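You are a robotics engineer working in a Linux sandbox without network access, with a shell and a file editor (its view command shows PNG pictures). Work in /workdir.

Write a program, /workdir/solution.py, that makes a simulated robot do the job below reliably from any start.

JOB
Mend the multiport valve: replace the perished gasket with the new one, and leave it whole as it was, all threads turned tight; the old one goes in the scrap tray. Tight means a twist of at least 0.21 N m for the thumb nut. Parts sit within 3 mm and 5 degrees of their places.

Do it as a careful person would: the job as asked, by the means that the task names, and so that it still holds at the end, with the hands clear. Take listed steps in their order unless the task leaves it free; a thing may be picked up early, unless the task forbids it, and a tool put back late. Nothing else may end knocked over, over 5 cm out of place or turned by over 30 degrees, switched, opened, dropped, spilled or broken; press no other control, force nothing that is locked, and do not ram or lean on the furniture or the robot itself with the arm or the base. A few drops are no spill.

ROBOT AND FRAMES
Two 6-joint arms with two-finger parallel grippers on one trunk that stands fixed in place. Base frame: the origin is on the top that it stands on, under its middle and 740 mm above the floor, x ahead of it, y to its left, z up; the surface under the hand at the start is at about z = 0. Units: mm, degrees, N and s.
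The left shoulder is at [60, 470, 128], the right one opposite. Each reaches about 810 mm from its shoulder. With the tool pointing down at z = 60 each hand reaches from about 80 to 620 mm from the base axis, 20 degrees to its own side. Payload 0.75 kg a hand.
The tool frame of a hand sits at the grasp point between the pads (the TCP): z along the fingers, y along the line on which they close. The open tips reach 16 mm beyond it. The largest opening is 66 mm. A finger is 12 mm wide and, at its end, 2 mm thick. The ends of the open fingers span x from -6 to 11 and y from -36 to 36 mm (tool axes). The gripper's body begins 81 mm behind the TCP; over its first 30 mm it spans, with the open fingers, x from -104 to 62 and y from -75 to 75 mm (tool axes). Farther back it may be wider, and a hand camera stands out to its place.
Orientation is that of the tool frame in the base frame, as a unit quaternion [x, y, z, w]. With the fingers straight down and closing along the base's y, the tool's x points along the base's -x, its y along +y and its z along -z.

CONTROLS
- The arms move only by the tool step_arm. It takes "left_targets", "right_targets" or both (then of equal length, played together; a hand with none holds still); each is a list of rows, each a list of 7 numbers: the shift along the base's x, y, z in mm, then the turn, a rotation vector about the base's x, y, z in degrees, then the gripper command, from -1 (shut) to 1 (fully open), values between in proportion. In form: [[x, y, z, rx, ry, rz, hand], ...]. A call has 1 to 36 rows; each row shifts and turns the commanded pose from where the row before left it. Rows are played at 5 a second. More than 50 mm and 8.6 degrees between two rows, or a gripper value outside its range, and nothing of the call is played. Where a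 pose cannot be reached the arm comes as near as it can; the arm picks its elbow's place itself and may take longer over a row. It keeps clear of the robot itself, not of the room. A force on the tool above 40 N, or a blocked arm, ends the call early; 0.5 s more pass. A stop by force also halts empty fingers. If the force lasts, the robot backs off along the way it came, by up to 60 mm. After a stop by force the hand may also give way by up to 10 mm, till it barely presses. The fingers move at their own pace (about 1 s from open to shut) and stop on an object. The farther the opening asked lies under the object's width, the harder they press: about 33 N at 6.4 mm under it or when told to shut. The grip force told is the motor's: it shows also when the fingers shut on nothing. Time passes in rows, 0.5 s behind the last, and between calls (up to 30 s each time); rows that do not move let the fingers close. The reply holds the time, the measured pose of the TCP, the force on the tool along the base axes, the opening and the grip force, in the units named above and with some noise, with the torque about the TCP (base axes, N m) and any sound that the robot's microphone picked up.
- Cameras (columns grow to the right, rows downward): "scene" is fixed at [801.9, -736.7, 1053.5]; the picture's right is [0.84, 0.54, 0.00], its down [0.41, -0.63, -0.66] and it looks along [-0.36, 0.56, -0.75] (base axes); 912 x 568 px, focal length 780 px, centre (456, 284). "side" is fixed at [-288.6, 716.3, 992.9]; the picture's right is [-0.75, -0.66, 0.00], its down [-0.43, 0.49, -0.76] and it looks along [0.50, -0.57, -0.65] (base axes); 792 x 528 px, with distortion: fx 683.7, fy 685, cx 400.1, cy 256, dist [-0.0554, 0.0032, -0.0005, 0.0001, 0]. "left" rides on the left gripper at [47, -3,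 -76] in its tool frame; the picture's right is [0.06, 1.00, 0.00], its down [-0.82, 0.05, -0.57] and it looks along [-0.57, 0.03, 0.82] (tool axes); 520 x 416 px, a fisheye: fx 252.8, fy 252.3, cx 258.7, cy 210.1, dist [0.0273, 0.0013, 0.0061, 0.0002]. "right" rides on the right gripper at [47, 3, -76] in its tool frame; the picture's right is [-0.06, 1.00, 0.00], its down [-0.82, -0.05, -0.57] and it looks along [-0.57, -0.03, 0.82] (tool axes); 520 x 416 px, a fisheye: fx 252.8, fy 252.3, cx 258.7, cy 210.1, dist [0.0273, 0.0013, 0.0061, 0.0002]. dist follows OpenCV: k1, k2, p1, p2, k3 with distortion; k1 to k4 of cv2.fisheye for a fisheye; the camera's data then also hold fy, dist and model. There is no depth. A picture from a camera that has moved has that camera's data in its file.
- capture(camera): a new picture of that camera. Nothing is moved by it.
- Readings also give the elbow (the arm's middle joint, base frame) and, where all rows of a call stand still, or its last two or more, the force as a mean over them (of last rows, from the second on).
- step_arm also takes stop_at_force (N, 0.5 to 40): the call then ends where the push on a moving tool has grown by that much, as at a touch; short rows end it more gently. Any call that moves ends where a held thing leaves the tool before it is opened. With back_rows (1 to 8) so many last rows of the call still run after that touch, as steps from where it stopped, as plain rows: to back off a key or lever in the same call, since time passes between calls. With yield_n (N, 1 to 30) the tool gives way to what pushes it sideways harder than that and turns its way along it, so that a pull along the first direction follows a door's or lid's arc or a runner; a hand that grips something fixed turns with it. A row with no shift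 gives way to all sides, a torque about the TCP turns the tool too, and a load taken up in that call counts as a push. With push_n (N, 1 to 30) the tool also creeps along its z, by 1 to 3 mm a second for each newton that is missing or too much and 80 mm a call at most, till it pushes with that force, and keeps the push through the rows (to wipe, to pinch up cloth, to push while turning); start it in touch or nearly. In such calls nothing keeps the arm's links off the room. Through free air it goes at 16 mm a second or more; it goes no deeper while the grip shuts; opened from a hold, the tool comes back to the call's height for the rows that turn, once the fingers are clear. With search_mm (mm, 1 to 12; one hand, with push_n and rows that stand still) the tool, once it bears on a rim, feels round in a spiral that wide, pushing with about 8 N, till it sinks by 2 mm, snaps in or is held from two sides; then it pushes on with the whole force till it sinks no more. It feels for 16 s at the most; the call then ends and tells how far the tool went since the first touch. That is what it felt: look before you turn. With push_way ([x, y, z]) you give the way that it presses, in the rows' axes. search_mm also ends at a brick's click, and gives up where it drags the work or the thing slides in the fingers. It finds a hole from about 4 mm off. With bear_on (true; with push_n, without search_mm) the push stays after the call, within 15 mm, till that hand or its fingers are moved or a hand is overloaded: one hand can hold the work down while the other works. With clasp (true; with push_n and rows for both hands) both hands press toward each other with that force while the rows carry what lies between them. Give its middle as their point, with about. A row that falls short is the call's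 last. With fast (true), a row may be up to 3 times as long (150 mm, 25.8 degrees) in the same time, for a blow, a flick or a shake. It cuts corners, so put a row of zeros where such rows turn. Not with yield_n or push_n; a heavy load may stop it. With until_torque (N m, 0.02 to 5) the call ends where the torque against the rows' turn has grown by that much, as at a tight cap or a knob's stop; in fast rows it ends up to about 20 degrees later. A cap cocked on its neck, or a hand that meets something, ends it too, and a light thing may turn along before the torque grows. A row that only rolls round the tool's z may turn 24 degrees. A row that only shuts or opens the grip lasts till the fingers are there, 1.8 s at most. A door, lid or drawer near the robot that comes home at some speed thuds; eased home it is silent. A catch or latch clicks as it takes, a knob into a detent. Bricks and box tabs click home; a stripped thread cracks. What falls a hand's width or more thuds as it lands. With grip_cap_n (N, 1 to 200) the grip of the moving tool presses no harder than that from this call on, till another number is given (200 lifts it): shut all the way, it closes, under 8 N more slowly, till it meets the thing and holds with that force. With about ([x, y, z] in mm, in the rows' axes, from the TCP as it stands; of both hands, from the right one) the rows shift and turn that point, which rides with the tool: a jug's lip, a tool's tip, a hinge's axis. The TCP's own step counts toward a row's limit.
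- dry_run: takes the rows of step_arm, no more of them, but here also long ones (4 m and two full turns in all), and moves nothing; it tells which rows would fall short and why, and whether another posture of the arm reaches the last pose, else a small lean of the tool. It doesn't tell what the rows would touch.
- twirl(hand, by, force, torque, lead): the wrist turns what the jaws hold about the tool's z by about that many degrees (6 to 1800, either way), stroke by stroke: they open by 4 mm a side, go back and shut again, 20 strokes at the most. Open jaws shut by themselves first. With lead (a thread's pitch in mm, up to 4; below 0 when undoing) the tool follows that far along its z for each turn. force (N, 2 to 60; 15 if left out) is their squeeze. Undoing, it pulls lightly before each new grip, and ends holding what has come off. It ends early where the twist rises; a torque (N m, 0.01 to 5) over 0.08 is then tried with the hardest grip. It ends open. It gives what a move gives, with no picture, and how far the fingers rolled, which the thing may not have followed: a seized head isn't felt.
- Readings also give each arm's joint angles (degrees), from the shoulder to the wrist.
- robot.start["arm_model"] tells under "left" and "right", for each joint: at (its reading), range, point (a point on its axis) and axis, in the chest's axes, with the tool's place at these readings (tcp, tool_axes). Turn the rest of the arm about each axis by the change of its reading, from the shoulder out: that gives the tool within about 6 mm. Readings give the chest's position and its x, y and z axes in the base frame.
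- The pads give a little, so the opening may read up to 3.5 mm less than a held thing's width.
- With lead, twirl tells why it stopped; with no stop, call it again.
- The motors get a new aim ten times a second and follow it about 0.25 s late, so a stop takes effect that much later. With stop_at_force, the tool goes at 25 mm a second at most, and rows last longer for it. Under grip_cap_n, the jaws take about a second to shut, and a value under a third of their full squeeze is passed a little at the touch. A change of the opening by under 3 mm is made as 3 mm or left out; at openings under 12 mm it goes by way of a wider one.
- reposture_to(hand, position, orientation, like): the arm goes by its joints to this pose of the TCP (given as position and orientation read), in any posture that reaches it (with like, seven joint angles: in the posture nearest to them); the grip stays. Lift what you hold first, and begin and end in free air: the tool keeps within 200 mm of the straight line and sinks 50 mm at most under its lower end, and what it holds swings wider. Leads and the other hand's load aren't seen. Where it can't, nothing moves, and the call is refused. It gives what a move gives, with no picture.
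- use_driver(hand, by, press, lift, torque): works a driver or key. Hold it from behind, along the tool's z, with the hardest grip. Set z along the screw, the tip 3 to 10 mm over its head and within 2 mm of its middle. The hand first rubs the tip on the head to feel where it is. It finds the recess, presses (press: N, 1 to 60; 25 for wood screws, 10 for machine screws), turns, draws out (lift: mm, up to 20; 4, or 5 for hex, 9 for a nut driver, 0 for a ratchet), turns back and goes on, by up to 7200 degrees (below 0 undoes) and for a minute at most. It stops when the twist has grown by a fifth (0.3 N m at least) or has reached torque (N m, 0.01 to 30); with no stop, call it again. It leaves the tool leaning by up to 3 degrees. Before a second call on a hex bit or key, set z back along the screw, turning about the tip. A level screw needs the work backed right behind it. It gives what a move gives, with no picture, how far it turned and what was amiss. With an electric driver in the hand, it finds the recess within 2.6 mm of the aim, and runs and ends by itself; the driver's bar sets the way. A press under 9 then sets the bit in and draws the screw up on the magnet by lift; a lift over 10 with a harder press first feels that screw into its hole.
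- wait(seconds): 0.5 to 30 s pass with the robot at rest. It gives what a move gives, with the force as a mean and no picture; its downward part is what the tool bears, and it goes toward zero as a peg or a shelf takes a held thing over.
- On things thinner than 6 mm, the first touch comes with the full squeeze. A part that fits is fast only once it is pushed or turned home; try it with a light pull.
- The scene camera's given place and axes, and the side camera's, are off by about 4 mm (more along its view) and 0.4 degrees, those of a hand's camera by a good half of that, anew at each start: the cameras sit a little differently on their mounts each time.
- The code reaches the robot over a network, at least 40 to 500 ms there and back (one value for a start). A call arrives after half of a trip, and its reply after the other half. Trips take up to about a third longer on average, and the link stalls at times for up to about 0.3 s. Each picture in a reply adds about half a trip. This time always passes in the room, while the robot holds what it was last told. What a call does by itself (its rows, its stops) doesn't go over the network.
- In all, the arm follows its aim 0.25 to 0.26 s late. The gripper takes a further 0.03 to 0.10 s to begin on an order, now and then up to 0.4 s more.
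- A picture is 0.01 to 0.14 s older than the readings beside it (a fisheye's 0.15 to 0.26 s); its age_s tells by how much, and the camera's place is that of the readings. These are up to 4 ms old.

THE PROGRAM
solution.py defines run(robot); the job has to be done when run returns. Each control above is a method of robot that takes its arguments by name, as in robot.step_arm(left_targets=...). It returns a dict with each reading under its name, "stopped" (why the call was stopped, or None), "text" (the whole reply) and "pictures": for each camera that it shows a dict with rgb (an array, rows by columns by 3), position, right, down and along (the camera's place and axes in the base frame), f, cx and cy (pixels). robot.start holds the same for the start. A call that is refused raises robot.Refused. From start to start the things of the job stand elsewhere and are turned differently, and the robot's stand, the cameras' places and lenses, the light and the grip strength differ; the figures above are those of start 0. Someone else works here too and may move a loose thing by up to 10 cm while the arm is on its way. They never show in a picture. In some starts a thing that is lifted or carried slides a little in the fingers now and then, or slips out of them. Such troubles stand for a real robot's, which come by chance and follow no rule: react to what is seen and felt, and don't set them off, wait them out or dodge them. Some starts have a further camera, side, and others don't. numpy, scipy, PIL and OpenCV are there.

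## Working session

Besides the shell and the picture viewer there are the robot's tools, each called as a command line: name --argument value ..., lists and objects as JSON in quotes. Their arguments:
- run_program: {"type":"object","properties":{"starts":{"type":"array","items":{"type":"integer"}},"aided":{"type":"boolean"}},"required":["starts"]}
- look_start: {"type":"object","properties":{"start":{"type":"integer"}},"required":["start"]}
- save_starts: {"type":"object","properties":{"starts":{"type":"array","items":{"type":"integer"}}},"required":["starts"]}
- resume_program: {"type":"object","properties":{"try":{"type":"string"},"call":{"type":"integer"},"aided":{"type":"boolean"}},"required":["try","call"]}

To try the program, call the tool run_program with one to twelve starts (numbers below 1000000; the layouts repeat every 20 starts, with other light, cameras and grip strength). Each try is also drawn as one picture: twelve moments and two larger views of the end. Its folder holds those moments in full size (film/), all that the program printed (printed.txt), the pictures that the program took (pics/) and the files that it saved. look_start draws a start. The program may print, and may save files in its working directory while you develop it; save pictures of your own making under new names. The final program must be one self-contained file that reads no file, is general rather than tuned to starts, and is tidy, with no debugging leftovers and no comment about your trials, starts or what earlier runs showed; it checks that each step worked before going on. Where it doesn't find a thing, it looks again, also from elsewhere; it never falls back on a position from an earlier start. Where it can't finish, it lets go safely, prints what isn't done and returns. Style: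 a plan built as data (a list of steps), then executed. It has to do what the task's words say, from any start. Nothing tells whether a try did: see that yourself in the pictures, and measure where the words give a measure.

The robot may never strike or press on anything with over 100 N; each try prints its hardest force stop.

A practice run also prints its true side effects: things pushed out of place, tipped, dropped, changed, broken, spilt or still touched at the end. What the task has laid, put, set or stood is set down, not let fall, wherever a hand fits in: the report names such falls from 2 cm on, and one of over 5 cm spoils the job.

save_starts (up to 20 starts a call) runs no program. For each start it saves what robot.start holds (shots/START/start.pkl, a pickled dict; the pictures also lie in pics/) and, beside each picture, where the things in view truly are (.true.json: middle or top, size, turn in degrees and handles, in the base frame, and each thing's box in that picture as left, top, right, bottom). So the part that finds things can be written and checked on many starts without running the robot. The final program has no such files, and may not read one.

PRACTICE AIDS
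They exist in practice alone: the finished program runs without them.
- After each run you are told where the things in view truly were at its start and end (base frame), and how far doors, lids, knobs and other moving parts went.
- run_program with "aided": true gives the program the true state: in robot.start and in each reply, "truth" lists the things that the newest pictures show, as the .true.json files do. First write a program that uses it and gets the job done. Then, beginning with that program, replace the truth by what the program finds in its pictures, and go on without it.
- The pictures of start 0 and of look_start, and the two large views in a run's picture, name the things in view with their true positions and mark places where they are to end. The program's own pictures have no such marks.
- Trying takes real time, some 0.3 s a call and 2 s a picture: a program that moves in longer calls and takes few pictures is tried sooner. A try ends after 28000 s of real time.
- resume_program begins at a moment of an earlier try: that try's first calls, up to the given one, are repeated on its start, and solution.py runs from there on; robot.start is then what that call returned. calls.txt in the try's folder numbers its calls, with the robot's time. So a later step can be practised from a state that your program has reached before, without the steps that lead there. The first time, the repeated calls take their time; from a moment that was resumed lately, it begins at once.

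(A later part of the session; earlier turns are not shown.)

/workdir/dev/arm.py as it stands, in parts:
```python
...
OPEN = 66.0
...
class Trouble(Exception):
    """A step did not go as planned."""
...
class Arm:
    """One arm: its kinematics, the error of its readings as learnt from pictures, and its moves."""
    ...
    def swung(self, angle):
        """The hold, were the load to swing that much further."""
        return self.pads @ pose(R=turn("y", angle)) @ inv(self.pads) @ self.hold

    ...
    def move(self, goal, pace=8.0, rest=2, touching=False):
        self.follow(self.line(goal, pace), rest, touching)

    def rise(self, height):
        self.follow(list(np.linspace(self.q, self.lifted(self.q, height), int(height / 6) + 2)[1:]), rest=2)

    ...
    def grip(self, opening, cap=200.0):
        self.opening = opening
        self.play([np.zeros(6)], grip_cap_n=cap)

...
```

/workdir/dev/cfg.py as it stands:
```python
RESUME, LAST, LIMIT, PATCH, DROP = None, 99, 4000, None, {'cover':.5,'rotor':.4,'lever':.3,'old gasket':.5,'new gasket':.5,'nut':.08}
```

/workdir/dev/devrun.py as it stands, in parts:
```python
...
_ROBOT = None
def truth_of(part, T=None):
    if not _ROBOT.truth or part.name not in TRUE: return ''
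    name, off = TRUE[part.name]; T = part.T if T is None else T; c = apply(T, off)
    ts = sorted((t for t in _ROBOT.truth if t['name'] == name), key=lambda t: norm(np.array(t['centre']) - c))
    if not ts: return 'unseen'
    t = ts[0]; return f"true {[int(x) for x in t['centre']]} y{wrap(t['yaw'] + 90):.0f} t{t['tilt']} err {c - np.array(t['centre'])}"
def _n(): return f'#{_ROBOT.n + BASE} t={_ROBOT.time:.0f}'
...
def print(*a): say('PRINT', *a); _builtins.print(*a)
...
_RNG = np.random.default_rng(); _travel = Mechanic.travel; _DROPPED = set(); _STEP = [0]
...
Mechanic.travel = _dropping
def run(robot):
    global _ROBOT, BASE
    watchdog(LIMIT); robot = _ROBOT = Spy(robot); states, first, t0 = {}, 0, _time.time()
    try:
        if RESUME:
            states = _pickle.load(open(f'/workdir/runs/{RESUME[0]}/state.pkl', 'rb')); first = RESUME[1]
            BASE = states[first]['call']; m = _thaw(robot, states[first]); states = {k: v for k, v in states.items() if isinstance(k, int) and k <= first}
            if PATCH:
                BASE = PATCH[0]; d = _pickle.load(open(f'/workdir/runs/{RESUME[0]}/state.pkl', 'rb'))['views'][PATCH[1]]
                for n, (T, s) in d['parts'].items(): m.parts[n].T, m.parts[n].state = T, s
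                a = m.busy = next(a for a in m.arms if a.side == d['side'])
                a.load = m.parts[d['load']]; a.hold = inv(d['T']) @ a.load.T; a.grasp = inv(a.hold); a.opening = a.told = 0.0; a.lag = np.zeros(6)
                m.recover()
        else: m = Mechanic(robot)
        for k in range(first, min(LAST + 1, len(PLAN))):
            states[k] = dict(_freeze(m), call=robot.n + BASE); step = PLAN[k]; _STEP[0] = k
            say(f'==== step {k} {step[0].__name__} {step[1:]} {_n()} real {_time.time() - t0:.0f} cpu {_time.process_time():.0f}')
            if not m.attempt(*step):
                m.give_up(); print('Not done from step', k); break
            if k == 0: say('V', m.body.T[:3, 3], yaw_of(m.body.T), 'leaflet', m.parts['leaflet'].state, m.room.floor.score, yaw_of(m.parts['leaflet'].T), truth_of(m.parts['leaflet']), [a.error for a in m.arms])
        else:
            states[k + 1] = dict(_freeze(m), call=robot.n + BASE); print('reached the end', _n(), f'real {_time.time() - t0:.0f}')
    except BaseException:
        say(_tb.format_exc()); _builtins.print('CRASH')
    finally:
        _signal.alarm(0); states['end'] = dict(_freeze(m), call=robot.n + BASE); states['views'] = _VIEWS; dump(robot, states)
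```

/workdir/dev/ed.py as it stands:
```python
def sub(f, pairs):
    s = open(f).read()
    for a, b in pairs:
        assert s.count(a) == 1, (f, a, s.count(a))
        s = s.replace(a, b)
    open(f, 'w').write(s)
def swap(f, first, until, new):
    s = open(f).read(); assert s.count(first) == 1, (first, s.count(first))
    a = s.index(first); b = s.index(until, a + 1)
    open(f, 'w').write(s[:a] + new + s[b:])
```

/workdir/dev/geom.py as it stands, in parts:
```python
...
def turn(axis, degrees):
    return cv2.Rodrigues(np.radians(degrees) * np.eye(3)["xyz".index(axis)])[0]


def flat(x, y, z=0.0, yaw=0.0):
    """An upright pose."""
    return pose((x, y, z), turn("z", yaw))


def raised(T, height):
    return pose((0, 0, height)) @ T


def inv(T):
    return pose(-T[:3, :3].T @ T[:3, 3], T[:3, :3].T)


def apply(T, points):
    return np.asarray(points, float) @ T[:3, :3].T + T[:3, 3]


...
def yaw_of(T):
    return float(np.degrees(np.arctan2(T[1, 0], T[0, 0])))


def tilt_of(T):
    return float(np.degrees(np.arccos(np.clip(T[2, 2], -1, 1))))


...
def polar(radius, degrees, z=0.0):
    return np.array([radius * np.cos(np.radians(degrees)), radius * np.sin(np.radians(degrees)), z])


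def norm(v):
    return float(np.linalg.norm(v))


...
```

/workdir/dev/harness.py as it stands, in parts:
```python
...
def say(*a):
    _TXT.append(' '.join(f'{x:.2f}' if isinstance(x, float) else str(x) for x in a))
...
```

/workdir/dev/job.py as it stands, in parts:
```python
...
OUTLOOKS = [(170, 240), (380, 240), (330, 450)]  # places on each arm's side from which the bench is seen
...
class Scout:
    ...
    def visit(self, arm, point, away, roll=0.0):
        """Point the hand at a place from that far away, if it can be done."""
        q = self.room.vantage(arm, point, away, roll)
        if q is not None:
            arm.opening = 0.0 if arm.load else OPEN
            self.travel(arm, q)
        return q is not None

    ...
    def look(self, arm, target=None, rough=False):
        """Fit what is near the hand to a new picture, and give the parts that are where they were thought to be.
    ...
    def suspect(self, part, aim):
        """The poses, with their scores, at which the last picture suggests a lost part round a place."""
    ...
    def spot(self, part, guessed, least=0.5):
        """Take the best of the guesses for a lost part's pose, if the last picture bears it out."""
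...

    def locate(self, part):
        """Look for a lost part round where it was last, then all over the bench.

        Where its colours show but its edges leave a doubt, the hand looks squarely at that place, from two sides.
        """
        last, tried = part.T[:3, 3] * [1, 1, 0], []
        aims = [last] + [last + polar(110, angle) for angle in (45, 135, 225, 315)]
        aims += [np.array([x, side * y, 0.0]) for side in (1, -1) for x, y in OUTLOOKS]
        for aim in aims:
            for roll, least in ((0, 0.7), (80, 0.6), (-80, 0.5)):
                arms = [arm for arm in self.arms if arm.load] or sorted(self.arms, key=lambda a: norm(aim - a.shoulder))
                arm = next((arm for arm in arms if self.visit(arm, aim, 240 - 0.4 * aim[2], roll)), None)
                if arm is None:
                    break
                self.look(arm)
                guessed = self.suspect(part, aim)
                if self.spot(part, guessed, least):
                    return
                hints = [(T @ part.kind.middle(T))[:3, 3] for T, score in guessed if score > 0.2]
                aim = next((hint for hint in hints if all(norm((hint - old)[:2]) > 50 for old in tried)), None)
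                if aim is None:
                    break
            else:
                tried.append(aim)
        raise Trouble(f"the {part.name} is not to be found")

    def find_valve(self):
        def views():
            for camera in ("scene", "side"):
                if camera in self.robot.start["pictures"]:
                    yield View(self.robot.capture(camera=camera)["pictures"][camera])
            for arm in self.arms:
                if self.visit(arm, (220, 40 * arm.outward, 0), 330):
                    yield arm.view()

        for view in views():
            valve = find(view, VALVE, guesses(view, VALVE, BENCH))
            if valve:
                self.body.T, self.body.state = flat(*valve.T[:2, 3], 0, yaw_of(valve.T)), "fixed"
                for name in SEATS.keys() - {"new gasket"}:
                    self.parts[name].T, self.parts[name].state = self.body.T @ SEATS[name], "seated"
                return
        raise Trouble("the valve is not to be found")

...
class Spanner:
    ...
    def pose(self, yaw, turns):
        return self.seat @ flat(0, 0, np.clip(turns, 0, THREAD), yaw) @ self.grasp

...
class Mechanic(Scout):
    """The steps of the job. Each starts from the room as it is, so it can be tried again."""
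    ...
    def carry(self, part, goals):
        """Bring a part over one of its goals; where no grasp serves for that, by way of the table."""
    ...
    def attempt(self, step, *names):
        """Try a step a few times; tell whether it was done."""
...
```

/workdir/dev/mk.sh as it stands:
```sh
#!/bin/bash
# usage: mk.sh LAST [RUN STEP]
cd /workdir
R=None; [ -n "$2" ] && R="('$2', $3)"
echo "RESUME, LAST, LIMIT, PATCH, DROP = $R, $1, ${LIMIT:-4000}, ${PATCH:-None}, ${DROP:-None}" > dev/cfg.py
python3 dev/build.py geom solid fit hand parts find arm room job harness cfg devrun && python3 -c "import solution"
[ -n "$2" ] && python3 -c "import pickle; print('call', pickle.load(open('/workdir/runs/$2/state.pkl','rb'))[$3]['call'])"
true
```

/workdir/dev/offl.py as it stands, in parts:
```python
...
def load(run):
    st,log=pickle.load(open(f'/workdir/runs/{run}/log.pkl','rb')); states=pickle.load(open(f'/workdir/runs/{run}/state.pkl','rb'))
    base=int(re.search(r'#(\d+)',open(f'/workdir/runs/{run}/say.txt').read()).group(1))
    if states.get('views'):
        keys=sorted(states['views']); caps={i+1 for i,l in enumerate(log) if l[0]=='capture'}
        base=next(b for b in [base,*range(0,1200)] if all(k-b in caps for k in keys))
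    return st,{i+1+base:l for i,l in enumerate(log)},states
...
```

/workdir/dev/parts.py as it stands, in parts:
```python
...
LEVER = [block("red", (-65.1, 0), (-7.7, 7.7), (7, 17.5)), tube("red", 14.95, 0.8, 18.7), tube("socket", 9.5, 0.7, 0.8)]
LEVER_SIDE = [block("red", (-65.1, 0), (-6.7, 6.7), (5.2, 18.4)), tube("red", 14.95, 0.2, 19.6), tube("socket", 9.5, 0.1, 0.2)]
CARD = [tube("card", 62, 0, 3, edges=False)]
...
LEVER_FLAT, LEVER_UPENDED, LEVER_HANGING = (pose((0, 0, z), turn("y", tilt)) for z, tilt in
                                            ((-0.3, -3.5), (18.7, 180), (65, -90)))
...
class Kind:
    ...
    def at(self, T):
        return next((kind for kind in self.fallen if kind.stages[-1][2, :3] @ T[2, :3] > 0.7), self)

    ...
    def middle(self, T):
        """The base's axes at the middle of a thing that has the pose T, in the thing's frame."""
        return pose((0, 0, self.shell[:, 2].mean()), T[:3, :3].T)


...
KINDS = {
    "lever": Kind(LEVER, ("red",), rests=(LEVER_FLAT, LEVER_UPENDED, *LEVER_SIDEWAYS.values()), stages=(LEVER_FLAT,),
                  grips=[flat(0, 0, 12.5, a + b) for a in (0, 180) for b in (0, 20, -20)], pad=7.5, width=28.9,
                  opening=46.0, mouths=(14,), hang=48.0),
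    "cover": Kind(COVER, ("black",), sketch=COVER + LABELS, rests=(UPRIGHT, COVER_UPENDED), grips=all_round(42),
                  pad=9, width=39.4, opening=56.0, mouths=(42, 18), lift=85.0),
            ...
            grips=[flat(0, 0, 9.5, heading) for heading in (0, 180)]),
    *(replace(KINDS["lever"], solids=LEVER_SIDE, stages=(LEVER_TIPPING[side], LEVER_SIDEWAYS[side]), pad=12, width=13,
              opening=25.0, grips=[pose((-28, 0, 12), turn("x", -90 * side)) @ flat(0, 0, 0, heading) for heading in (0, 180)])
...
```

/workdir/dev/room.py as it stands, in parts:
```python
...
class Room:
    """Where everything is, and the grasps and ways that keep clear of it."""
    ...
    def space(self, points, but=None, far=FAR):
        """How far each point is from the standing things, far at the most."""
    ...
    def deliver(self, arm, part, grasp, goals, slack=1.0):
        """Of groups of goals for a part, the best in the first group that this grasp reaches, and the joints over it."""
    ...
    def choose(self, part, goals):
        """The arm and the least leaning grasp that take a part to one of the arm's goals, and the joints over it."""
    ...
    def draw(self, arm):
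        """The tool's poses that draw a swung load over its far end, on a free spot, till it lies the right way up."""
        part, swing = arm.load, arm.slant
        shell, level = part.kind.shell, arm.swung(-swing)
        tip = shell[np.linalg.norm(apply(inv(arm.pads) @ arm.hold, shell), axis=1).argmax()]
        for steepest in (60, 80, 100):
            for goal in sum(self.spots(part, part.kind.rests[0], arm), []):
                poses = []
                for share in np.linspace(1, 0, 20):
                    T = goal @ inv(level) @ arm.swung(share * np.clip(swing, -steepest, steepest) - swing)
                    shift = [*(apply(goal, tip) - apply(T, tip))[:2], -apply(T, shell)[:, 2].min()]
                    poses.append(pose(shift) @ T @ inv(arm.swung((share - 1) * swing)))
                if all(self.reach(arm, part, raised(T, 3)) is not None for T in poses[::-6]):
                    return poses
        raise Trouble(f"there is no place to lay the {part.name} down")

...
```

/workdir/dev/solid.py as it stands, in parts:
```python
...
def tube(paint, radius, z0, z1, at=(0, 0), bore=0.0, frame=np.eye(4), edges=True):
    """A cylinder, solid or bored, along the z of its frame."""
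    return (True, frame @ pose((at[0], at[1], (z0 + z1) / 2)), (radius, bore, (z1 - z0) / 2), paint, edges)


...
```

View /tmp/o.png

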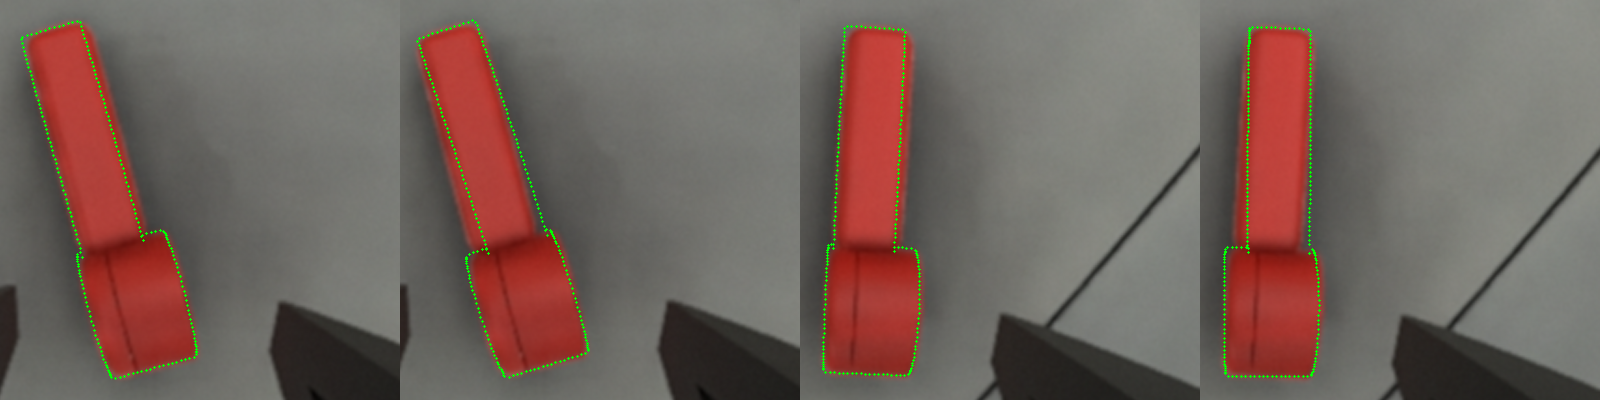

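```bash
cd /workdir/dev; export OMP_NUM_THREADS=1; python3 - <<'E'
from ed import *
sub('parts.py',[('(-6.7, 6.7), (5.2, 18.4)), tube("red", 14.95, 0.2, 19.6), tube("socket", 9.5, 0.1, 0.2)]','(-6.7, 6.7), (5, 19)), tube("red", 14.95, 0, 20), tube("socket", 9.5, -0.1, 0)]'),("width=13,","width=13.5,")])
swap('job.py','    def locate(self','    def find_valve','''    def glance(self, part, aim, away, roll=0.0):
        """Look at a place with the hand that holds something, or else the nearer one; give the guesses for a part."""
        arms = [arm for arm in self.arms if arm.load] or sorted(self.arms, key=lambda arm: norm(aim - arm.shoulder))
        arm = next((arm for arm in arms if self.visit(arm, aim, away, roll)), None)
        if arm is None:
            return []
        self.look(arm)
        return self.suspect(part, aim)

    def locate(self, part):
        """Look for a lost part round where it was last, then all over the bench.

        Where its colours show, the hand looks closely at that place, from up to three sides.
        """
        last, tried = part.T[:3, 3] * [1, 1, 0], []
        aims = [last] + [last + polar(110, angle) for angle in (45, 135, 225, 315)]
        aims += [np.array([x, side * y, 0.0]) for side in (1, -1) for x, y in OUTLOOKS]
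        for aim in aims:
            guessed = self.glance(part, aim, 240)
            for roll, least in ((0, 0.68), (80, 0.6), (-80, 0.5)):
                hints = [(T @ part.kind.middle(T))[:3, 3] for T, score in guessed if score > 0.17]
                hint = next((hint for hint in hints if all(norm((hint - old)[:2]) > 50 for old in tried)), None)
                if hint is None:
                    break
                guessed = self.glance(part, hint, 50 + 1.4 * part.kind.size, roll)
                if self.spot(part, guessed, least):
                    return
            else:
                tried.append(hint)
        raise Trouble(f"the {part.name} is not to be found")

''')
E
cat > t58.py <<'E'
# plans for righting
from sim_look import *
from arm import Arm
import room
def world(run,step):
    st,log,states=load(run); S=states[step]
    m=Mechanic.__new__(Mechanic); m.arms=[]
    for ad in S['arms']:
        a=Arm.__new__(Arm); a.__dict__.update(ad); a.load=None; m.arms.append(a)
    m.room=Room(m.arms); m.parts=m.room.parts; m.body=m.parts['body']
    m.room.floor.bare,m.room.floor.paper=(x.astype(np.float32) for x in S['floor'])
    for n,pd in S['parts'].items(): m.parts[n].__dict__.update(pd)
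    return m
def chain(m,p,T):
    out=[]; p.T=T; p.state='loose'; goals=partial(m.room.spots,p,KINDS[p.name].rests[0])
    for _ in range(5):
        p.kind=KINDS[p.name].at(p.T); t0=time.time()
        if p.kind is KINDS[p.name]: return out+['OK']
        ways=m.ways(p,goals); r=next(((k,c) for k,w in enumerate(ways) for c in [m.room.choose(p,w)] if c),None)
        if r is None: return out+['NOGRASP']
        k,(arm,grasp,q)=r; lean=180-tilt_of(p.T@grasp); goal=m.room.deliver(arm,p,grasp,ways[k](arm),0.3)[0]
        out.append(f'{arm.side[0]}{k}:{lean:.0f}')
        if p.name=='cover' or goal[2,0]>.99:
            arm.load,arm.grasp,arm.hold=p,grasp,inv(grasp); p.state='held'
            if p.name=='cover':
                arm.hold=min((arm.swung(a) for a in range(-140,141,2)),key=lambda H:apply(p.T@grasp@H,(0,0,15))[2])
            try: poses=m.room.draw(arm); out.append(f's{arm.slant:.0f} {180-tilt_of(poses[0]):.0f} OK')
            except Trouble: out.append(f's{arm.slant:.0f} NODRAW')
            arm.load=None; return out
        p.T=goal if tilt_of(goal)>60 else flat(*goal[:2,3],0,yaw_of(goal))@LEVER_FLAT
    return out+['LONG']
def one(a):
    run,step,name,k,seed=a; m=world(run,step); p=m.parts[name]; rng=np.random.default_rng(seed); p.state='lost'
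    for _ in range(200):
        T=flat(rng.uniform(150,480),rng.uniform(-400,400),0,rng.uniform(0,360))@p.kind.rests[k]
        if m.room.space(apply(T,p.kind.shell),p).min()>5: break
    t0=time.time(); r=chain(m,p,T)
    return f"{name[0]}{k}({T[0,3]:.0f},{T[1,3]:.0f}) {' '.join(r)} {time.time()-t0:.0f}s"
if __name__=='__main__':
    from multiprocessing import Pool
    jobs=[(run,step,name,k,s) for name,k,step in (('cover',1,13),('lever',1,21),('lever',2,21),('lever',3,21)) for s,run in enumerate(['041_start77','041_start79','041_start81','041_start83','041_start87','041_start82']*(2 if k==1 else 1))]
    print(' | '.join(Pool(2).map(one,jobs,1)))
E
time python3 t58.py
```

```text
c1(433,-373) r0:0 s-98 38 OK 0s | c1(423,-73) r0:0 s-98 38 OK 0s | c1(212,-356) r0:0 s98 38 OK 0s | c1(405,-376) r0:0 s-98 38 OK 0s | c1(272,375) l0:0 s-98 38 OK 0s | c1(416,246) l0:0 s-98 38 OK 0s | c1(274,390) l0:0 s-98 38 OK 0s | c1(333,396) l0:0 s98 38 OK 0s | c1(308,-207) r0:0 s-98 38 OK 0s | c1(434,335) l0:0 s-98 38 OK 0s | c1(403,390) l0:0 s98 38 OK 0s | c1(415,294) l0:0 s-98 38 OK 0s | l1(360,-184) r1:0 r0:38 s-142 59 OK 5s | l1(319,360) l0:38 s142 59 OK 2s | l1(236,-161) r0:38 s-142 59 OK 2s | l1(466,-173) r1:0 r0:38 s142 58 OK 5s | l1(177,86) l1:0 l0:38 s-142 59 OK 5s | l1(416,246) l1:8 l0:38 s-142 59 OK 5s | l1(328,-125) r1:15 r0:38 s142 59 OK 5s | l1(152,257) l1:0 l0:38 s-142 59 OK 4s | l1(258,390) l0:38 s142 59 OK 2s | l1(437,-171) r1:0 r0:38 s142 58 OK 4s | l1(465,-234) r0:38 s142 59 OK 1s | l1(173,-296) NOGRASP 1s | l2(155,251) l0:2 OK 0s | l2(319,360) l0:6 OK 0s | l2(236,-161) r0:6 OK 0s | l2(178,-211) r0:2 OK 0s | l2(461,9) NOGRASP 1s | l2(416,246) NOGRASP 0s | l3(155,251) l0:6 OK 0s | l3(319,360) l0:6 OK 0s | l3(236,-161) r0:6 OK 0s | l3(178,-211) r0:6 OK 0s | l3(461,9) NOGRASP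 1s | l3(416,246) NOGRASP 1s
real	0m26.713s
user	0m50.022s
sys	0m1.344s
```

```bash
cd /workdir/dev; export OMP_NUM_THREADS=1; python3 - <<'E'
from ed import *
sub('room.py',[("for steepest in (60, 80, 100):","for steepest in (60, 85, 100):"),("np.linspace(1, 0, 20)","np.linspace(1, 0, 19)")])
sub('devrun.py',[('''def run(robot):
    global''','''def _tumble(m, name):
    part = m.parts[name]
    if name == 'cover':
        arm, goal = m.carry(part, partial(m.room.spots, part, pose((0, 0, 68), turn('y', -98))))
        arm.move(raised(goal, 25) @ inv(arm.hold)); arm.grip(OPEN); arm.move(arm.T @ pose((0, 0, -40)))
    else:
        arm, goal = m.carry(part, partial(m.room.spots, part, part.kind.rests[0]))
        arm.move(arm.T @ pose(R=turn('x', _RNG.uniform(-25, 25)))); arm.grip(part.kind.opening)
    part.T, part.state, arm.load = goal, 'lost', None
    arm.rise(60)
def _scenario(m, name, count):
    part = m.parts[name]
    for k in range(count):
        say(f'---- tumble {k} {_n()}')
        if not m.attempt(_tumble, name): break
        m.look(m.busy); before = truth_of(part).split(' err')[0]; n = _ROBOT.n
        ok = m.attempt(Mechanic.park, name)
        print('CYCLE', before, '->', ok, truth_of(part).split(' err')[0], _ROBOT.n - n, 'calls')
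        if not ok: break
def run(robot):
    global'''),
('''            states[k + 1] = dict(''','''            if SCEN: _scenario(m, *SCEN)
            states[k + 1] = dict(''')])
sub('mk.sh',[('PATCH, DROP = $R','PATCH, DROP, SCEN = $R'),('${DROP:-None}"','${DROP:-None}, ${SCEN:-None}"')])
E
cd ..; SCEN="('lever',5)" LIMIT=1500 dev/mk.sh 1
```

```text
(no output)
```

run_program --starts '[0,1,2,3,4,6,7,9,11,13,15,17]' --aided true

```text
start 0: the program ran to its end; ended at 539 s after 275 calls; force stops 0; side effects: none; picture: runs/042_start0/film.png
truly, at the start (base frame, mm): new gasket middle [360.0, 193.0, 16.0], turned -106.0 degrees; valve cover middle [308.0, 0.0, 100.0], turned -90.0 degrees; thumb nut middle [374.0, 0.0, 104.0], turned -90.0 degrees; thumb nut middle [255.0, 76.0, 104.0], turned -90.0 degrees; thumb nut middle [254.0, -76.0, 104.0], turned -90.0 degrees; selector lever middle [264.0, 0.0, 139.0], turned -90.0 degrees; valve scrap top [392.0, -216.0, 4.0], turned -117.0 degrees; packing card middle [360.0, 193.0, 6.0], turned -116.0 degrees; scrap tray middle [392.0, -216.0, 16.0], turned -117.0 degrees; leaflet middle [622.0, 90.0, 133.0], turned -93.0 degrees
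truly, at the end (base frame, mm): new gasket middle [360.0, 193.0, 16.0], turned -106.0 degrees; valve rotor middle [290.0, 1.0, 110.0], turned -90.0 degrees; valve cover middle [308.0, 0.0, 100.0], turned -90.0 degrees; thumb nut middle [374.0, 0.0, 104.0], turned -90.0 degrees; thumb nut middle [255.0, 76.0, 104.0], turned -90.0 degrees; thumb nut middle [254.0, -76.0, 104.0], turned -90.0 degrees; selector lever middle [192.0, 195.0, 9.0], turned 44.0 degrees; valve scrap top [392.0, -216.0, 4.0], turned -117.0 degrees; packing card middle [360.0, 193.0, 6.0], turned -116.0 degrees; scrap tray middle [392.0, -216.0, 16.0], turned -117.0 degrees
CYCLE true [212, 292, 9] y29 t4 -> True true [155, 235, 9] y-47 t4 25 calls
CYCLE true [164, 204, 9] y59 t4 -> True true [174, 188, 9] y91 t4 26 calls
_tumble lever: the left hand cannot reach [174. 211. 107.]
CYCLE true [166, 184, 9] y23 t4 -> True true [155, 234, 9] y-47 t4 26 calls
CYCLE true [170, 222, 9] y-113 t4 -> True true [172, 241, 9] y-88 t4 27 calls
CYCLE true [187, 202, 9] y-175 t4 -> True true [192, 195, 9] y134 t4 28 calls
reached the end #275 t=539 real 650

start 1: the program ran to its end; ended at 546 s after 324 calls; force stops 0; side effects: none; picture: runs/042_start1/film.png
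truly, at the start (base frame, mm): new gasket middle [211.0, 283.0, 16.0], turned -119.0 degrees; valve cover middle [158.0, 50.0, 100.0], turned -90.0 degrees; thumb nut middle [224.0, 50.0, 104.0], turned -90.0 degrees; thumb nut middle [105.0, 126.0, 104.0], turned -90.0 degrees; thumb nut middle [105.0, -26.0, 104.0], turned -90.0 degrees; selector lever middle [114.0, 50.0, 139.0], turned -90.0 degrees; valve scrap top [129.0, -236.0, 4.0], turned -128.0 degrees; packing card middle [211.0, 283.0, 6.0], turned -129.0 degrees; leaflet middle [465.0, 65.0, 133.0], turned -96.0 degrees; scrap tray middle [129.0, -236.0, 16.0], turned -128.0 degrees
truly, at the end (base frame, mm): new gasket middle [211.0, 283.0, 16.0], turned -119.0 degrees; valve rotor middle [140.0, 49.0, 110.0], turned -90.0 degrees; valve cover middle [158.0, 50.0, 100.0], turned -90.0 degrees; thumb nut middle [224.0, 50.0, 104.0], turned -90.0 degrees; thumb nut middle [105.0, 126.0, 104.0], turned -90.0 degrees; thumb nut middle [105.0, -26.0, 104.0], turned -90.0 degrees; selector lever middle [321.0, 446.0, 9.0], turned -132.0 degrees; valve scrap top [129.0, -236.0, 4.0], turned -128.0 degrees; packing card middle [211.0, 283.0, 6.0], turned -129.0 degrees; leaflet middle [465.0, 65.0, 133.0], turned -96.0 degrees; scrap tray middle [129.0, -236.0, 16.0], turned -128.0 degrees
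CYCLE true [337, 434, 9] y128 t4 -> True true [361, 409, 9] y135 t4 25 calls
_tumble lever: the lever has swung in the fingers
CYCLE true [325, 491, 10] y-93 t179 -> True true [313, 427, 10] y177 t179 24 calls
CYCLE true [327, 419, 12] y-73 t90 -> True true [314, 429, 9] y-1 t4 51 calls
CYCLE true [317, 431, 9] y52 t4 -> True true [314, 430, 9] y-1 t4 25 calls
CYCLE true [330, 450, 9] y-48 t4 -> True true [321, 446, 9] y-42 t4 25 calls
reached the end #324 t=546 real 634

start 2: the program ran to its end; ended at 854 s after 495 calls; force stops 0; side effects: none; picture: runs/042_start2/film.png
truly, at the start (base frame, mm): new gasket middle [142.0, 255.0, 16.0], turned -100.0 degrees; valve cover middle [158.0, 0.0, 100.0], turned -90.0 degrees; thumb nut middle [224.0, 0.0, 104.0], turned -90.0 degrees; thumb nut middle [105.0, 76.0, 104.0], turned -90.0 degrees; thumb nut middle [104.0, -76.0, 104.0], turned -90.0 degrees; selector lever middle [114.0, 0.0, 139.0], turned -90.0 degrees; valve scrap top [131.0, -189.0, 4.0], turned -88.0 degrees; leaflet middle [496.0, -25.0, 133.0], turned -87.0 degrees; packing card middle [142.0, 255.0, 6.0], turned -110.0 degrees; scrap tray middle [131.0, -189.0, 16.0], turned -88.0 degrees
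truly, at the end (base frame, mm): new gasket middle [142.0, 255.0, 16.0], turned -100.0 degrees; valve rotor middle [140.0, 1.0, 110.0], turned -90.0 degrees; valve cover middle [158.0, 0.0, 100.0], turned -90.0 degrees; thumb nut middle [224.0, 0.0, 104.0], turned -90.0 degrees; thumb nut middle [105.0, 76.0, 104.0], turned -90.0 degrees; thumb nut middle [104.0, -76.0, 104.0], turned -90.0 degrees; selector lever middle [297.0, 319.0, 9.0], turned -91.0 degrees; valve scrap top [131.0, -189.0, 4.0], turned -88.0 degrees; packing card middle [142.0, 255.0, 6.0], turned -110.0 degrees; leaflet middle [496.0, -25.0, 133.0], turned -87.0 degrees; scrap tray middle [131.0, -189.0, 16.0], turned -88.0 degrees
CYCLE true [378, 351, 12] y-20 t90 -> True true [343, 300, 9] y136 t4 50 calls
park lever: the lever is not seen in the fingers
CYCLE true [298, 282, 10] y-52 t179 -> True true [297, 319, 9] y-2 t4 183 calls
CYCLE true [316, 321, 9] y1 t4 -> True true [297, 320, 9] y-1 t4 26 calls
CYCLE true [289, 328, 12] y-60 t90 -> True true [297, 320, 9] y0 t4 52 calls
CYCLE true [296, 323, 12] y174 t90 -> True true [297, 319, 9] y-1 t4 49 calls
reached the end #495 t=854 real 826

start 3: the program ran to its end; ended at 477 s after 270 calls; force stops 0; side effects: none; picture: runs/042_start3/film.png
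truly, at the start (base frame, mm): new gasket middle [348.0, 163.0, 16.0], turned -47.0 degrees; valve cover middle [258.0, 0.0, 100.0], turned -90.0 degrees; thumb nut middle [324.0, 0.0, 104.0], turned -90.0 degrees; thumb nut middle [205.0, 76.0, 104.0], turned -90.0 degrees; thumb nut middle [205.0, -76.0, 104.0], turned -90.0 degrees; selector lever middle [214.0, 0.0, 139.0], turned -90.0 degrees; valve scrap top [236.0, -319.0, 4.0], turned -56.0 degrees; packing card middle [348.0, 163.0, 6.0], turned -57.0 degrees; scrap tray middle [236.0, -319.0, 16.0], turned -56.0 degrees; leaflet middle [596.0, -19.0, 133.0], turned -83.0 degrees
truly, at the end (base frame, mm): new gasket middle [348.0, 163.0, 16.0], turned -47.0 degrees; valve rotor middle [240.0, 0.0, 110.0], turned -90.0 degrees; valve cover middle [258.0, 0.0, 100.0], turned -90.0 degrees; thumb nut middle [324.0, 0.0, 104.0], turned -90.0 degrees; thumb nut middle [205.0, 76.0, 104.0], turned -90.0 degrees; thumb nut middle [205.0, -76.0, 104.0], turned -90.0 degrees; selector lever middle [388.0, -184.0, 10.0], turned 91.0 degrees; valve scrap top [236.0, -319.0, 4.0], turned -56.0 degrees; scrap tray middle [236.0, -319.0, 16.0], turned -56.0 degrees; leaflet middle [596.0, -19.0, 133.0], turned -83.0 degrees; packing card middle [348.0, 163.0, 6.0], turned -57.0 degrees
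CYCLE true [432, -165, 9] y-21 t4 -> True true [386, -185, 9] y1 t4 25 calls
CYCLE true [401, -186, 9] y-145 t4 -> True true [433, -165, 9] y-135 t4 26 calls
CYCLE true [462, -214, 9] y-88 t4 -> True true [433, -165, 9] y-137 t4 26 calls
CYCLE true [386, -210, 10] y16 t179 -> True true [440, -183, 10] y0 t179 28 calls
CYCLE true [408, -190, 10] y-166 t179 -> True true [388, -184, 10] y-179 t179 24 calls
reached the end #270 t=477 real 583

start 4: the program ran to its end; ended at 620 s after 321 calls; force stops 0; side effects: none; picture: runs/042_start4/film.png
truly, at the start (base frame, mm): new gasket middle [188.0, 271.0, 16.0], turned -81.0 degrees; valve cover middle [208.0, 0.0, 100.0], turned -90.0 degrees; thumb nut middle [274.0, 0.0, 104.0], turned -90.0 degrees; thumb nut middle [155.0, 76.0, 104.0], turned -90.0 degrees; thumb nut middle [154.0, -76.0, 104.0], turned -90.0 degrees; selector lever middle [164.0, 0.0, 139.0], turned -90.0 degrees; valve scrap top [169.0, -233.0, 4.0], turned -129.0 degrees; leaflet middle [516.0, 87.0, 133.0], turned -108.0 degrees; packing card middle [188.0, 271.0, 6.0], turned -91.0 degrees; scrap tray middle [169.0, -233.0, 16.0], turned -129.0 degrees
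truly, at the end (base frame, mm): new gasket middle [188.0, 271.0, 16.0], turned -81.0 degrees; valve rotor middle [190.0, 0.0, 110.0], turned -90.0 degrees; valve cover middle [208.0, 0.0, 100.0], turned -90.0 degrees; thumb nut middle [274.0, 0.0, 104.0], turned -90.0 degrees; thumb nut middle [155.0, 76.0, 104.0], turned -90.0 degrees; thumb nut middle [154.0, -76.0, 104.0], turned -90.0 degrees; selector lever middle [426.0, -216.0, 9.0], turned 135.0 degrees; valve scrap top [169.0, -233.0, 4.0], turned -129.0 degrees; scrap tray middle [169.0, -233.0, 16.0], turned -129.0 degrees; leaflet middle [516.0, 87.0, 133.0], turned -108.0 degrees; packing card middle [188.0, 271.0, 6.0], turned -91.0 degrees
CYCLE true [378, -217, 9] y-56 t4 -> True true [427, -217, 9] y-136 t4 25 calls
CYCLE true [451, -297, 10] y97 t179 -> True true [426, -217, 10] y45 t179 25 calls
CYCLE true [379, -228, 10] y-74 t179 -> True true [389, -254, 10] y-135 t179 27 calls
CYCLE true [412, -253, 10] y-93 t179 -> True true [425, -217, 10] y45 t179 81 calls
CYCLE true [418, -219, 9] y-110 t4 -> True true [426, -216, 9] y-135 t4 24 calls
reached the end #321 t=620 real 683

start 6: the program ran to its end; ended at 684 s after 334 calls; force stops 0; side effects: none; picture: runs/042_start6/film.png
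truly, at the start (base frame, mm): new gasket middle [330.0, 341.0, 16.0], turned -100.0 degrees; valve cover middle [258.0, 50.0, 100.0], turned -90.0 degrees; thumb nut middle [324.0, 50.0, 104.0], turned -90.0 degrees; thumb nut middle [205.0, 126.0, 104.0], turned -90.0 degrees; thumb nut middle [205.0, -26.0, 104.0], turned -90.0 degrees; selector lever middle [214.0, 50.0, 139.0], turned -90.0 degrees; valve scrap top [200.0, -208.0, 4.0], turned -123.0 degrees; packing card middle [330.0, 341.0, 6.0], turned -110.0 degrees; scrap tray middle [200.0, -208.0, 16.0], turned -123.0 degrees; leaflet middle [572.0, -4.0, 133.0], turned -91.0 degrees
truly, at the end (base frame, mm): new gasket middle [330.0, 341.0, 16.0], turned -100.0 degrees; valve rotor middle [240.0, 51.0, 110.0], turned -90.0 degrees; valve cover middle [258.0, 50.0, 100.0], turned -90.0 degrees; thumb nut middle [324.0, 50.0, 104.0], turned -90.0 degrees; thumb nut middle [205.0, 126.0, 104.0], turned -90.0 degrees; thumb nut middle [205.0, -26.0, 104.0], turned -90.0 degrees; selector lever middle [196.0, 246.0, 10.0], turned -135.0 degrees; valve scrap top [200.0, -208.0, 4.0], turned -123.0 degrees; packing card middle [330.0, 341.0, 6.0], turned -110.0 degrees; scrap tray middle [200.0, -208.0, 16.0], turned -123.0 degrees
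_tumble lever: the left hand cannot reach [190. 268. 101.]
CYCLE true [240, 295, 10] y132 t179 -> True true [161, 281, 10] y135 t179 28 calls
CYCLE true [146, 304, 12] y118 t90 -> True true [162, 282, 9] y-47 t4 55 calls
CYCLE true [178, 268, 9] y-102 t4 -> True true [160, 282, 9] y-45 t4 25 calls
_tumble lever: the left hand cannot reach [191. 267. 105.]
CYCLE true [164, 270, 10] y-67 t179 -> True true [197, 247, 10] y-44 t179 25 calls
CYCLE true [214, 283, 10] y-50 t179 -> True true [196, 246, 10] y-45 t179 49 calls
reached the end #334 t=683 real 726

start 7: the program ran to its end; ended at 1713 s after 759 calls; force stops 0; side effects: none; picture: runs/042_start7/film.png
truly, at the start (base frame, mm): new gasket middle [352.0, 239.0, 16.0], turned -65.0 degrees; valve cover middle [308.0, 0.0, 100.0], turned -90.0 degrees; thumb nut middle [374.0, 0.0, 104.0], turned -90.0 degrees; thumb nut middle [255.0, 76.0, 104.0], turned -90.0 degrees; thumb nut middle [254.0, -76.0, 104.0], turned -90.0 degrees; selector lever middle [264.0, 0.0, 139.0], turned -90.0 degrees; valve scrap top [303.0, -261.0, 4.0], turned -80.0 degrees; packing card middle [352.0, 239.0, 6.0], turned -75.0 degrees; scrap tray middle [303.0, -261.0, 16.0], turned -80.0 degrees; leaflet middle [603.0, 103.0, 133.0], turned -83.0 degrees
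truly, at the end (base frame, mm): new gasket middle [352.0, 239.0, 16.0], turned -65.0 degrees; valve rotor middle [290.0, 0.0, 110.0], turned -91.0 degrees; valve cover middle [308.0, 0.0, 100.0], turned -90.0 degrees; thumb nut middle [374.0, 0.0, 104.0], turned -90.0 degrees; thumb nut middle [255.0, 76.0, 104.0], turned -90.0 degrees; thumb nut middle [254.0, -76.0, 104.0], turned -90.0 degrees; selector lever middle [514.0, -204.0, 10.0], turned -44.0 degrees; valve scrap top [303.0, -261.0, 4.0], turned -80.0 degrees; scrap tray middle [303.0, -261.0, 16.0], turned -80.0 degrees; leaflet middle [603.0, 103.0, 133.0], turned -83.0 degrees; packing card middle [352.0, 239.0, 6.0], turned -75.0 degrees
park lever: the lever cannot be taken to its place
CYCLE true [479, -108, 10] y-143 t179 -> True true [513, -205, 10] y44 t179 325 calls
CYCLE true [495, -217, 10] y33 t179 -> True true [514, -204, 10] y44 t179 126 calls
CYCLE true [532, -234, 12] y154 t90 -> True true [515, -203, 9] y-136 t4 55 calls
CYCLE true [468, -156, 10] y37 t179 -> True true [514, -204, 10] y45 t179 27 calls
CYCLE true [511, -211, 10] y32 t179 -> True true [514, -204, 10] y46 t179 88 calls
reached the end #759 t=1712 real 1328

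start 9: the program ran to its end; ended at 545 s after 295 calls; force stops 0; side effects: none; picture: runs/042_start9/film.png
truly, at the start (base frame, mm): new gasket middle [209.0, 221.0, 16.0], turned -93.0 degrees; valve cover middle [158.0, 50.0, 100.0], turned -90.0 degrees; thumb nut middle [224.0, 50.0, 104.0], turned -90.0 degrees; thumb nut middle [105.0, 126.0, 104.0], turned -90.0 degrees; thumb nut middle [105.0, -26.0, 104.0], turned -90.0 degrees; selector lever middle [114.0, 50.0, 139.0], turned -90.0 degrees; valve scrap top [167.0, -203.0, 4.0], turned -62.0 degrees; packing card middle [209.0, 221.0, 6.0], turned -103.0 degrees; leaflet middle [474.0, 114.0, 133.0], turned -75.0 degrees; scrap tray middle [167.0, -203.0, 16.0], turned -62.0 degrees
truly, at the end (base frame, mm): new gasket middle [209.0, 221.0, 16.0], turned -93.0 degrees; valve rotor middle [140.0, 51.0, 110.0], turned -90.0 degrees; valve cover middle [158.0, 50.0, 100.0], turned -90.0 degrees; thumb nut middle [224.0, 50.0, 104.0], turned -90.0 degrees; thumb nut middle [105.0, 126.0, 104.0], turned -90.0 degrees; thumb nut middle [105.0, -26.0, 104.0], turned -90.0 degrees; selector lever middle [326.0, 414.0, 9.0], turned 47.0 degrees; valve scrap top [167.0, -203.0, 4.0], turned -62.0 degrees; packing card middle [209.0, 221.0, 6.0], turned -103.0 degrees; leaflet middle [474.0, 114.0, 133.0], turned -75.0 degrees; scrap tray middle [167.0, -203.0, 16.0], turned -62.0 degrees
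CYCLE true [292, 436, 9] y14 t4 -> True true [277, 433, 9] y-1 t4 25 calls
CYCLE true [280, 511, 9] y57 t4 -> True true [280, 432, 9] y0 t4 26 calls
CYCLE true [287, 447, 10] y-62 t179 -> True true [331, 432, 10] y-1 t179 49 calls
CYCLE true [306, 406, 10] y19 t179 -> True true [330, 432, 10] y0 t179 25 calls
CYCLE true [278, 467, 9] y154 t4 -> True true [326, 414, 9] y137 t4 28 calls
reached the end #295 t=544 real 631

start 11: the program ran to its end; ended at 278 s after 131 calls; force stops 0; side effects: none; picture: runs/042_start11/film.png
truly, at the start (base frame, mm): new gasket middle [277.0, 148.0, 16.0], turned -50.0 degrees; valve cover middle [308.0, -50.0, 100.0], turned -90.0 degrees; thumb nut middle [374.0, -50.0, 104.0], turned -90.0 degrees; thumb nut middle [255.0, 26.0, 104.0], turned -90.0 degrees; thumb nut middle [254.0, -126.0, 104.0], turned -90.0 degrees; selector lever middle [264.0, -50.0, 139.0], turned -90.0 degrees; valve scrap top [407.0, -218.0, 4.0], turned -58.0 degrees; packing card middle [277.0, 148.0, 6.0], turned -60.0 degrees; scrap tray middle [407.0, -218.0, 16.0], turned -58.0 degrees; leaflet middle [642.0, 0.0, 133.0], turned -93.0 degrees
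truly, at the end (base frame, mm): new gasket middle [277.0, 148.0, 16.0], turned -50.0 degrees; valve rotor middle [290.0, -50.0, 110.0], turned -90.0 degrees; valve cover middle [308.0, -50.0, 100.0], turned -90.0 degrees; thumb nut middle [374.0, -50.0, 104.0], turned -90.0 degrees; thumb nut middle [255.0, 26.0, 104.0], turned -90.0 degrees; thumb nut middle [254.0, -126.0, 104.0], turned -90.0 degrees; selector lever middle [59.0, -212.0, 12.0], turned -56.0 degrees; valve scrap top [407.0, -218.0, 4.0], turned -58.0 degrees; scrap tray middle [407.0, -218.0, 16.0], turned -58.0 degrees; packing card middle [277.0, 148.0, 6.0], turned -60.0 degrees
CYCLE true [113, -257, 10] y-107 t179 -> True true [154, -276, 10] y-133 t179 24 calls
park lever: no grasp takes the lever to its place
park lever: no grasp takes the lever to its place
park lever: no grasp takes the lever to its place
park lever: no grasp takes the lever to its place
park lever: no grasp takes the lever to its place
park lever: no grasp takes the lever to its place
park lever: no grasp takes the lever to its place
CYCLE true [59, -212, 12] y34 t90 -> False true [59, -212, 12] y34 t90 19 calls
reached the end #131 t=278 real 366

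start 13: the program ran to its end; ended at 572 s after 268 calls; force stops 0; side effects: none; picture: runs/042_start13/film.png
truly, at the start (base frame, mm): new gasket middle [260.0, 120.0, 16.0], turned -61.0 degrees; valve cover middle [258.0, -50.0, 100.0], turned -90.0 degrees; thumb nut middle [324.0, -50.0, 104.0], turned -90.0 degrees; thumb nut middle [205.0, 26.0, 104.0], turned -90.0 degrees; thumb nut middle [205.0, -126.0, 104.0], turned -90.0 degrees; selector lever middle [214.0, -50.0, 139.0], turned -90.0 degrees; valve scrap top [276.0, -277.0, 4.0], turned -128.0 degrees; packing card middle [260.0, 120.0, 6.0], turned -71.0 degrees; scrap tray middle [276.0, -277.0, 16.0], turned -128.0 degrees; leaflet middle [568.0, 47.0, 133.0], turned -91.0 degrees
truly, at the end (base frame, mm): new gasket middle [260.0, 120.0, 16.0], turned -61.0 degrees; valve rotor middle [240.0, -50.0, 110.0], turned -90.0 degrees; valve cover middle [258.0, -50.0, 100.0], turned -90.0 degrees; thumb nut middle [324.0, -50.0, 104.0], turned -90.0 degrees; thumb nut middle [205.0, 26.0, 104.0], turned -90.0 degrees; thumb nut middle [205.0, -126.0, 104.0], turned -90.0 degrees; selector lever middle [493.0, -339.0, 9.0], turned -46.0 degrees; valve scrap top [276.0, -277.0, 4.0], turned -128.0 degrees; scrap tray middle [276.0, -277.0, 16.0], turned -128.0 degrees; leaflet middle [568.0, 47.0, 133.0], turned -91.0 degrees
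CYCLE true [499, -321, 9] y36 t4 -> True true [493, -339, 9] y44 t4 27 calls
CYCLE true [522, -285, 10] y-67 t179 -> True true [538, -320, 10] y0 t179 24 calls
CYCLE true [501, -330, 9] y-72 t4 -> True true [486, -321, 9] y0 t4 29 calls
CYCLE true [478, -405, 9] y-63 t4 -> True true [485, -322, 9] y0 t4 25 calls
CYCLE true [534, -345, 9] y35 t4 -> True true [493, -339, 9] y44 t4 27 calls
reached the end #268 t=571 real 594

start 15: the program ran to its end; ended at 656 s after 326 calls; force stops 0; side effects: none; picture: runs/042_start15/film.png
truly, at the start (base frame, mm): new gasket middle [228.0, 228.0, 16.0], turned -78.0 degrees; valve cover middle [208.0, -50.0, 100.0], turned -90.0 degrees; thumb nut middle [274.0, -50.0, 104.0], turned -90.0 degrees; thumb nut middle [155.0, 26.0, 104.0], turned -90.0 degrees; thumb nut middle [154.0, -126.0, 104.0], turned -90.0 degrees; selector lever middle [164.0, -50.0, 139.0], turned -90.0 degrees; valve scrap top [259.0, -288.0, 4.0], turned -101.0 degrees; scrap tray middle [259.0, -288.0, 16.0], turned -101.0 degrees; leaflet middle [542.0, 12.0, 133.0], turned -78.0 degrees; packing card middle [228.0, 228.0, 6.0], turned -88.0 degrees
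truly, at the end (base frame, mm): new gasket middle [228.0, 228.0, 16.0], turned -78.0 degrees; valve rotor middle [190.0, -51.0, 110.0], turned -90.0 degrees; valve cover middle [208.0, -50.0, 100.0], turned -90.0 degrees; thumb nut middle [274.0, -50.0, 104.0], turned -90.0 degrees; thumb nut middle [155.0, 26.0, 104.0], turned -90.0 degrees; thumb nut middle [154.0, -126.0, 104.0], turned -90.0 degrees; selector lever middle [433.0, -359.0, 10.0], turned 135.0 degrees; scrap tray middle [259.0, -288.0, 16.0], turned -101.0 degrees; leaflet middle [542.0, 12.0, 133.0], turned -78.0 degrees; packing card middle [228.0, 228.0, 6.0], turned -88.0 degrees
CYCLE true [468, -344, 9] y13 t4 -> True true [477, -340, 9] y-179 t4 32 calls
CYCLE true [432, -333, 12] y-131 t90 -> True true [478, -340, 9] y-178 t4 55 calls
park lever: the lever has swung in the fingers
CYCLE true [414, -308, 9] y168 t4 -> True true [436, -360, 9] y52 t4 36 calls
CYCLE true [430, -309, 10] y-127 t179 -> True true [434, -359, 10] y-135 t179 25 calls
park lever: stopped in row 7 (right hand): the held thing left the tool; the commanded pose is now the measured one
CYCLE true [442, -345, 10] y-135 t179 -> True true [433, -359, 10] y-135 t179 40 calls
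reached the end #326 t=656 real 680

start 17: the program ran to its end; ended at 1482 s after 802 calls; force stops 0; side effects: none; picture: runs/042_start17/film.png
truly, at the start (base frame, mm): new gasket middle [300.0, 174.0, 16.0], turned -72.0 degrees; valve cover middle [208.0, 0.0, 100.0], turned -90.0 degrees; thumb nut middle [274.0, 0.0, 104.0], turned -90.0 degrees; thumb nut middle [155.0, 76.0, 104.0], turned -90.0 degrees; thumb nut middle [154.0, -76.0, 104.0], turned -90.0 degrees; selector lever middle [164.0, 0.0, 139.0], turned -90.0 degrees; valve scrap top [237.0, -224.0, 4.0], turned -100.0 degrees; packing card middle [300.0, 174.0, 6.0], turned -82.0 degrees; scrap tray middle [237.0, -224.0, 16.0], turned -100.0 degrees; leaflet middle [542.0, 66.0, 133.0], turned -92.0 degrees
truly, at the end (base frame, mm): new gasket middle [300.0, 174.0, 16.0], turned -72.0 degrees; valve rotor middle [190.0, 0.0, 110.0], turned -90.0 degrees; valve cover middle [208.0, 0.0, 100.0], turned -90.0 degrees; thumb nut middle [274.0, 0.0, 104.0], turned -90.0 degrees; thumb nut middle [155.0, 76.0, 104.0], turned -90.0 degrees; thumb nut middle [154.0, -76.0, 104.0], turned -90.0 degrees; selector lever middle [119.0, 259.0, 9.0], turned -136.0 degrees; valve scrap top [237.0, -224.0, 4.0], turned -100.0 degrees; packing card middle [300.0, 174.0, 6.0], turned -82.0 degrees; scrap tray middle [237.0, -224.0, 16.0], turned -100.0 degrees; leaflet middle [542.0, 66.0, 133.0], turned -92.0 degrees
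_tumble lever: the left hand cannot reach [135. 239. 108.]
CYCLE true [123, 248, 9] y-56 t4 -> True true [119, 259, 9] y-47 t4 26 calls
_tumble lever: the left hand cannot reach [134. 238. 106.]
CYCLE true [118, 228, 10] y75 t179 -> True true [119, 258, 10] y134 t179 28 calls
park lever: the lever is not seen in the fingers
CYCLE true [117, 257, 10] y131 t179 -> True true [119, 260, 9] y-47 t4 80 calls
park lever: the lever is not seen in the fingers
park lever: the lever is not seen in the fingers
park lever: the lever is not seen in the fingers
park lever: the lever is not seen in the fingers
park lever: the lever is not seen in the fingers
CYCLE true [80, 207, 10] y101 t179 -> True true [121, 259, 9] y-47 t4 493 calls
CYCLE true [155, 236, 9] y-15 t4 -> True true [119, 259, 9] y-46 t4 25 calls
reached the end #802 t=1482 real 1255
```

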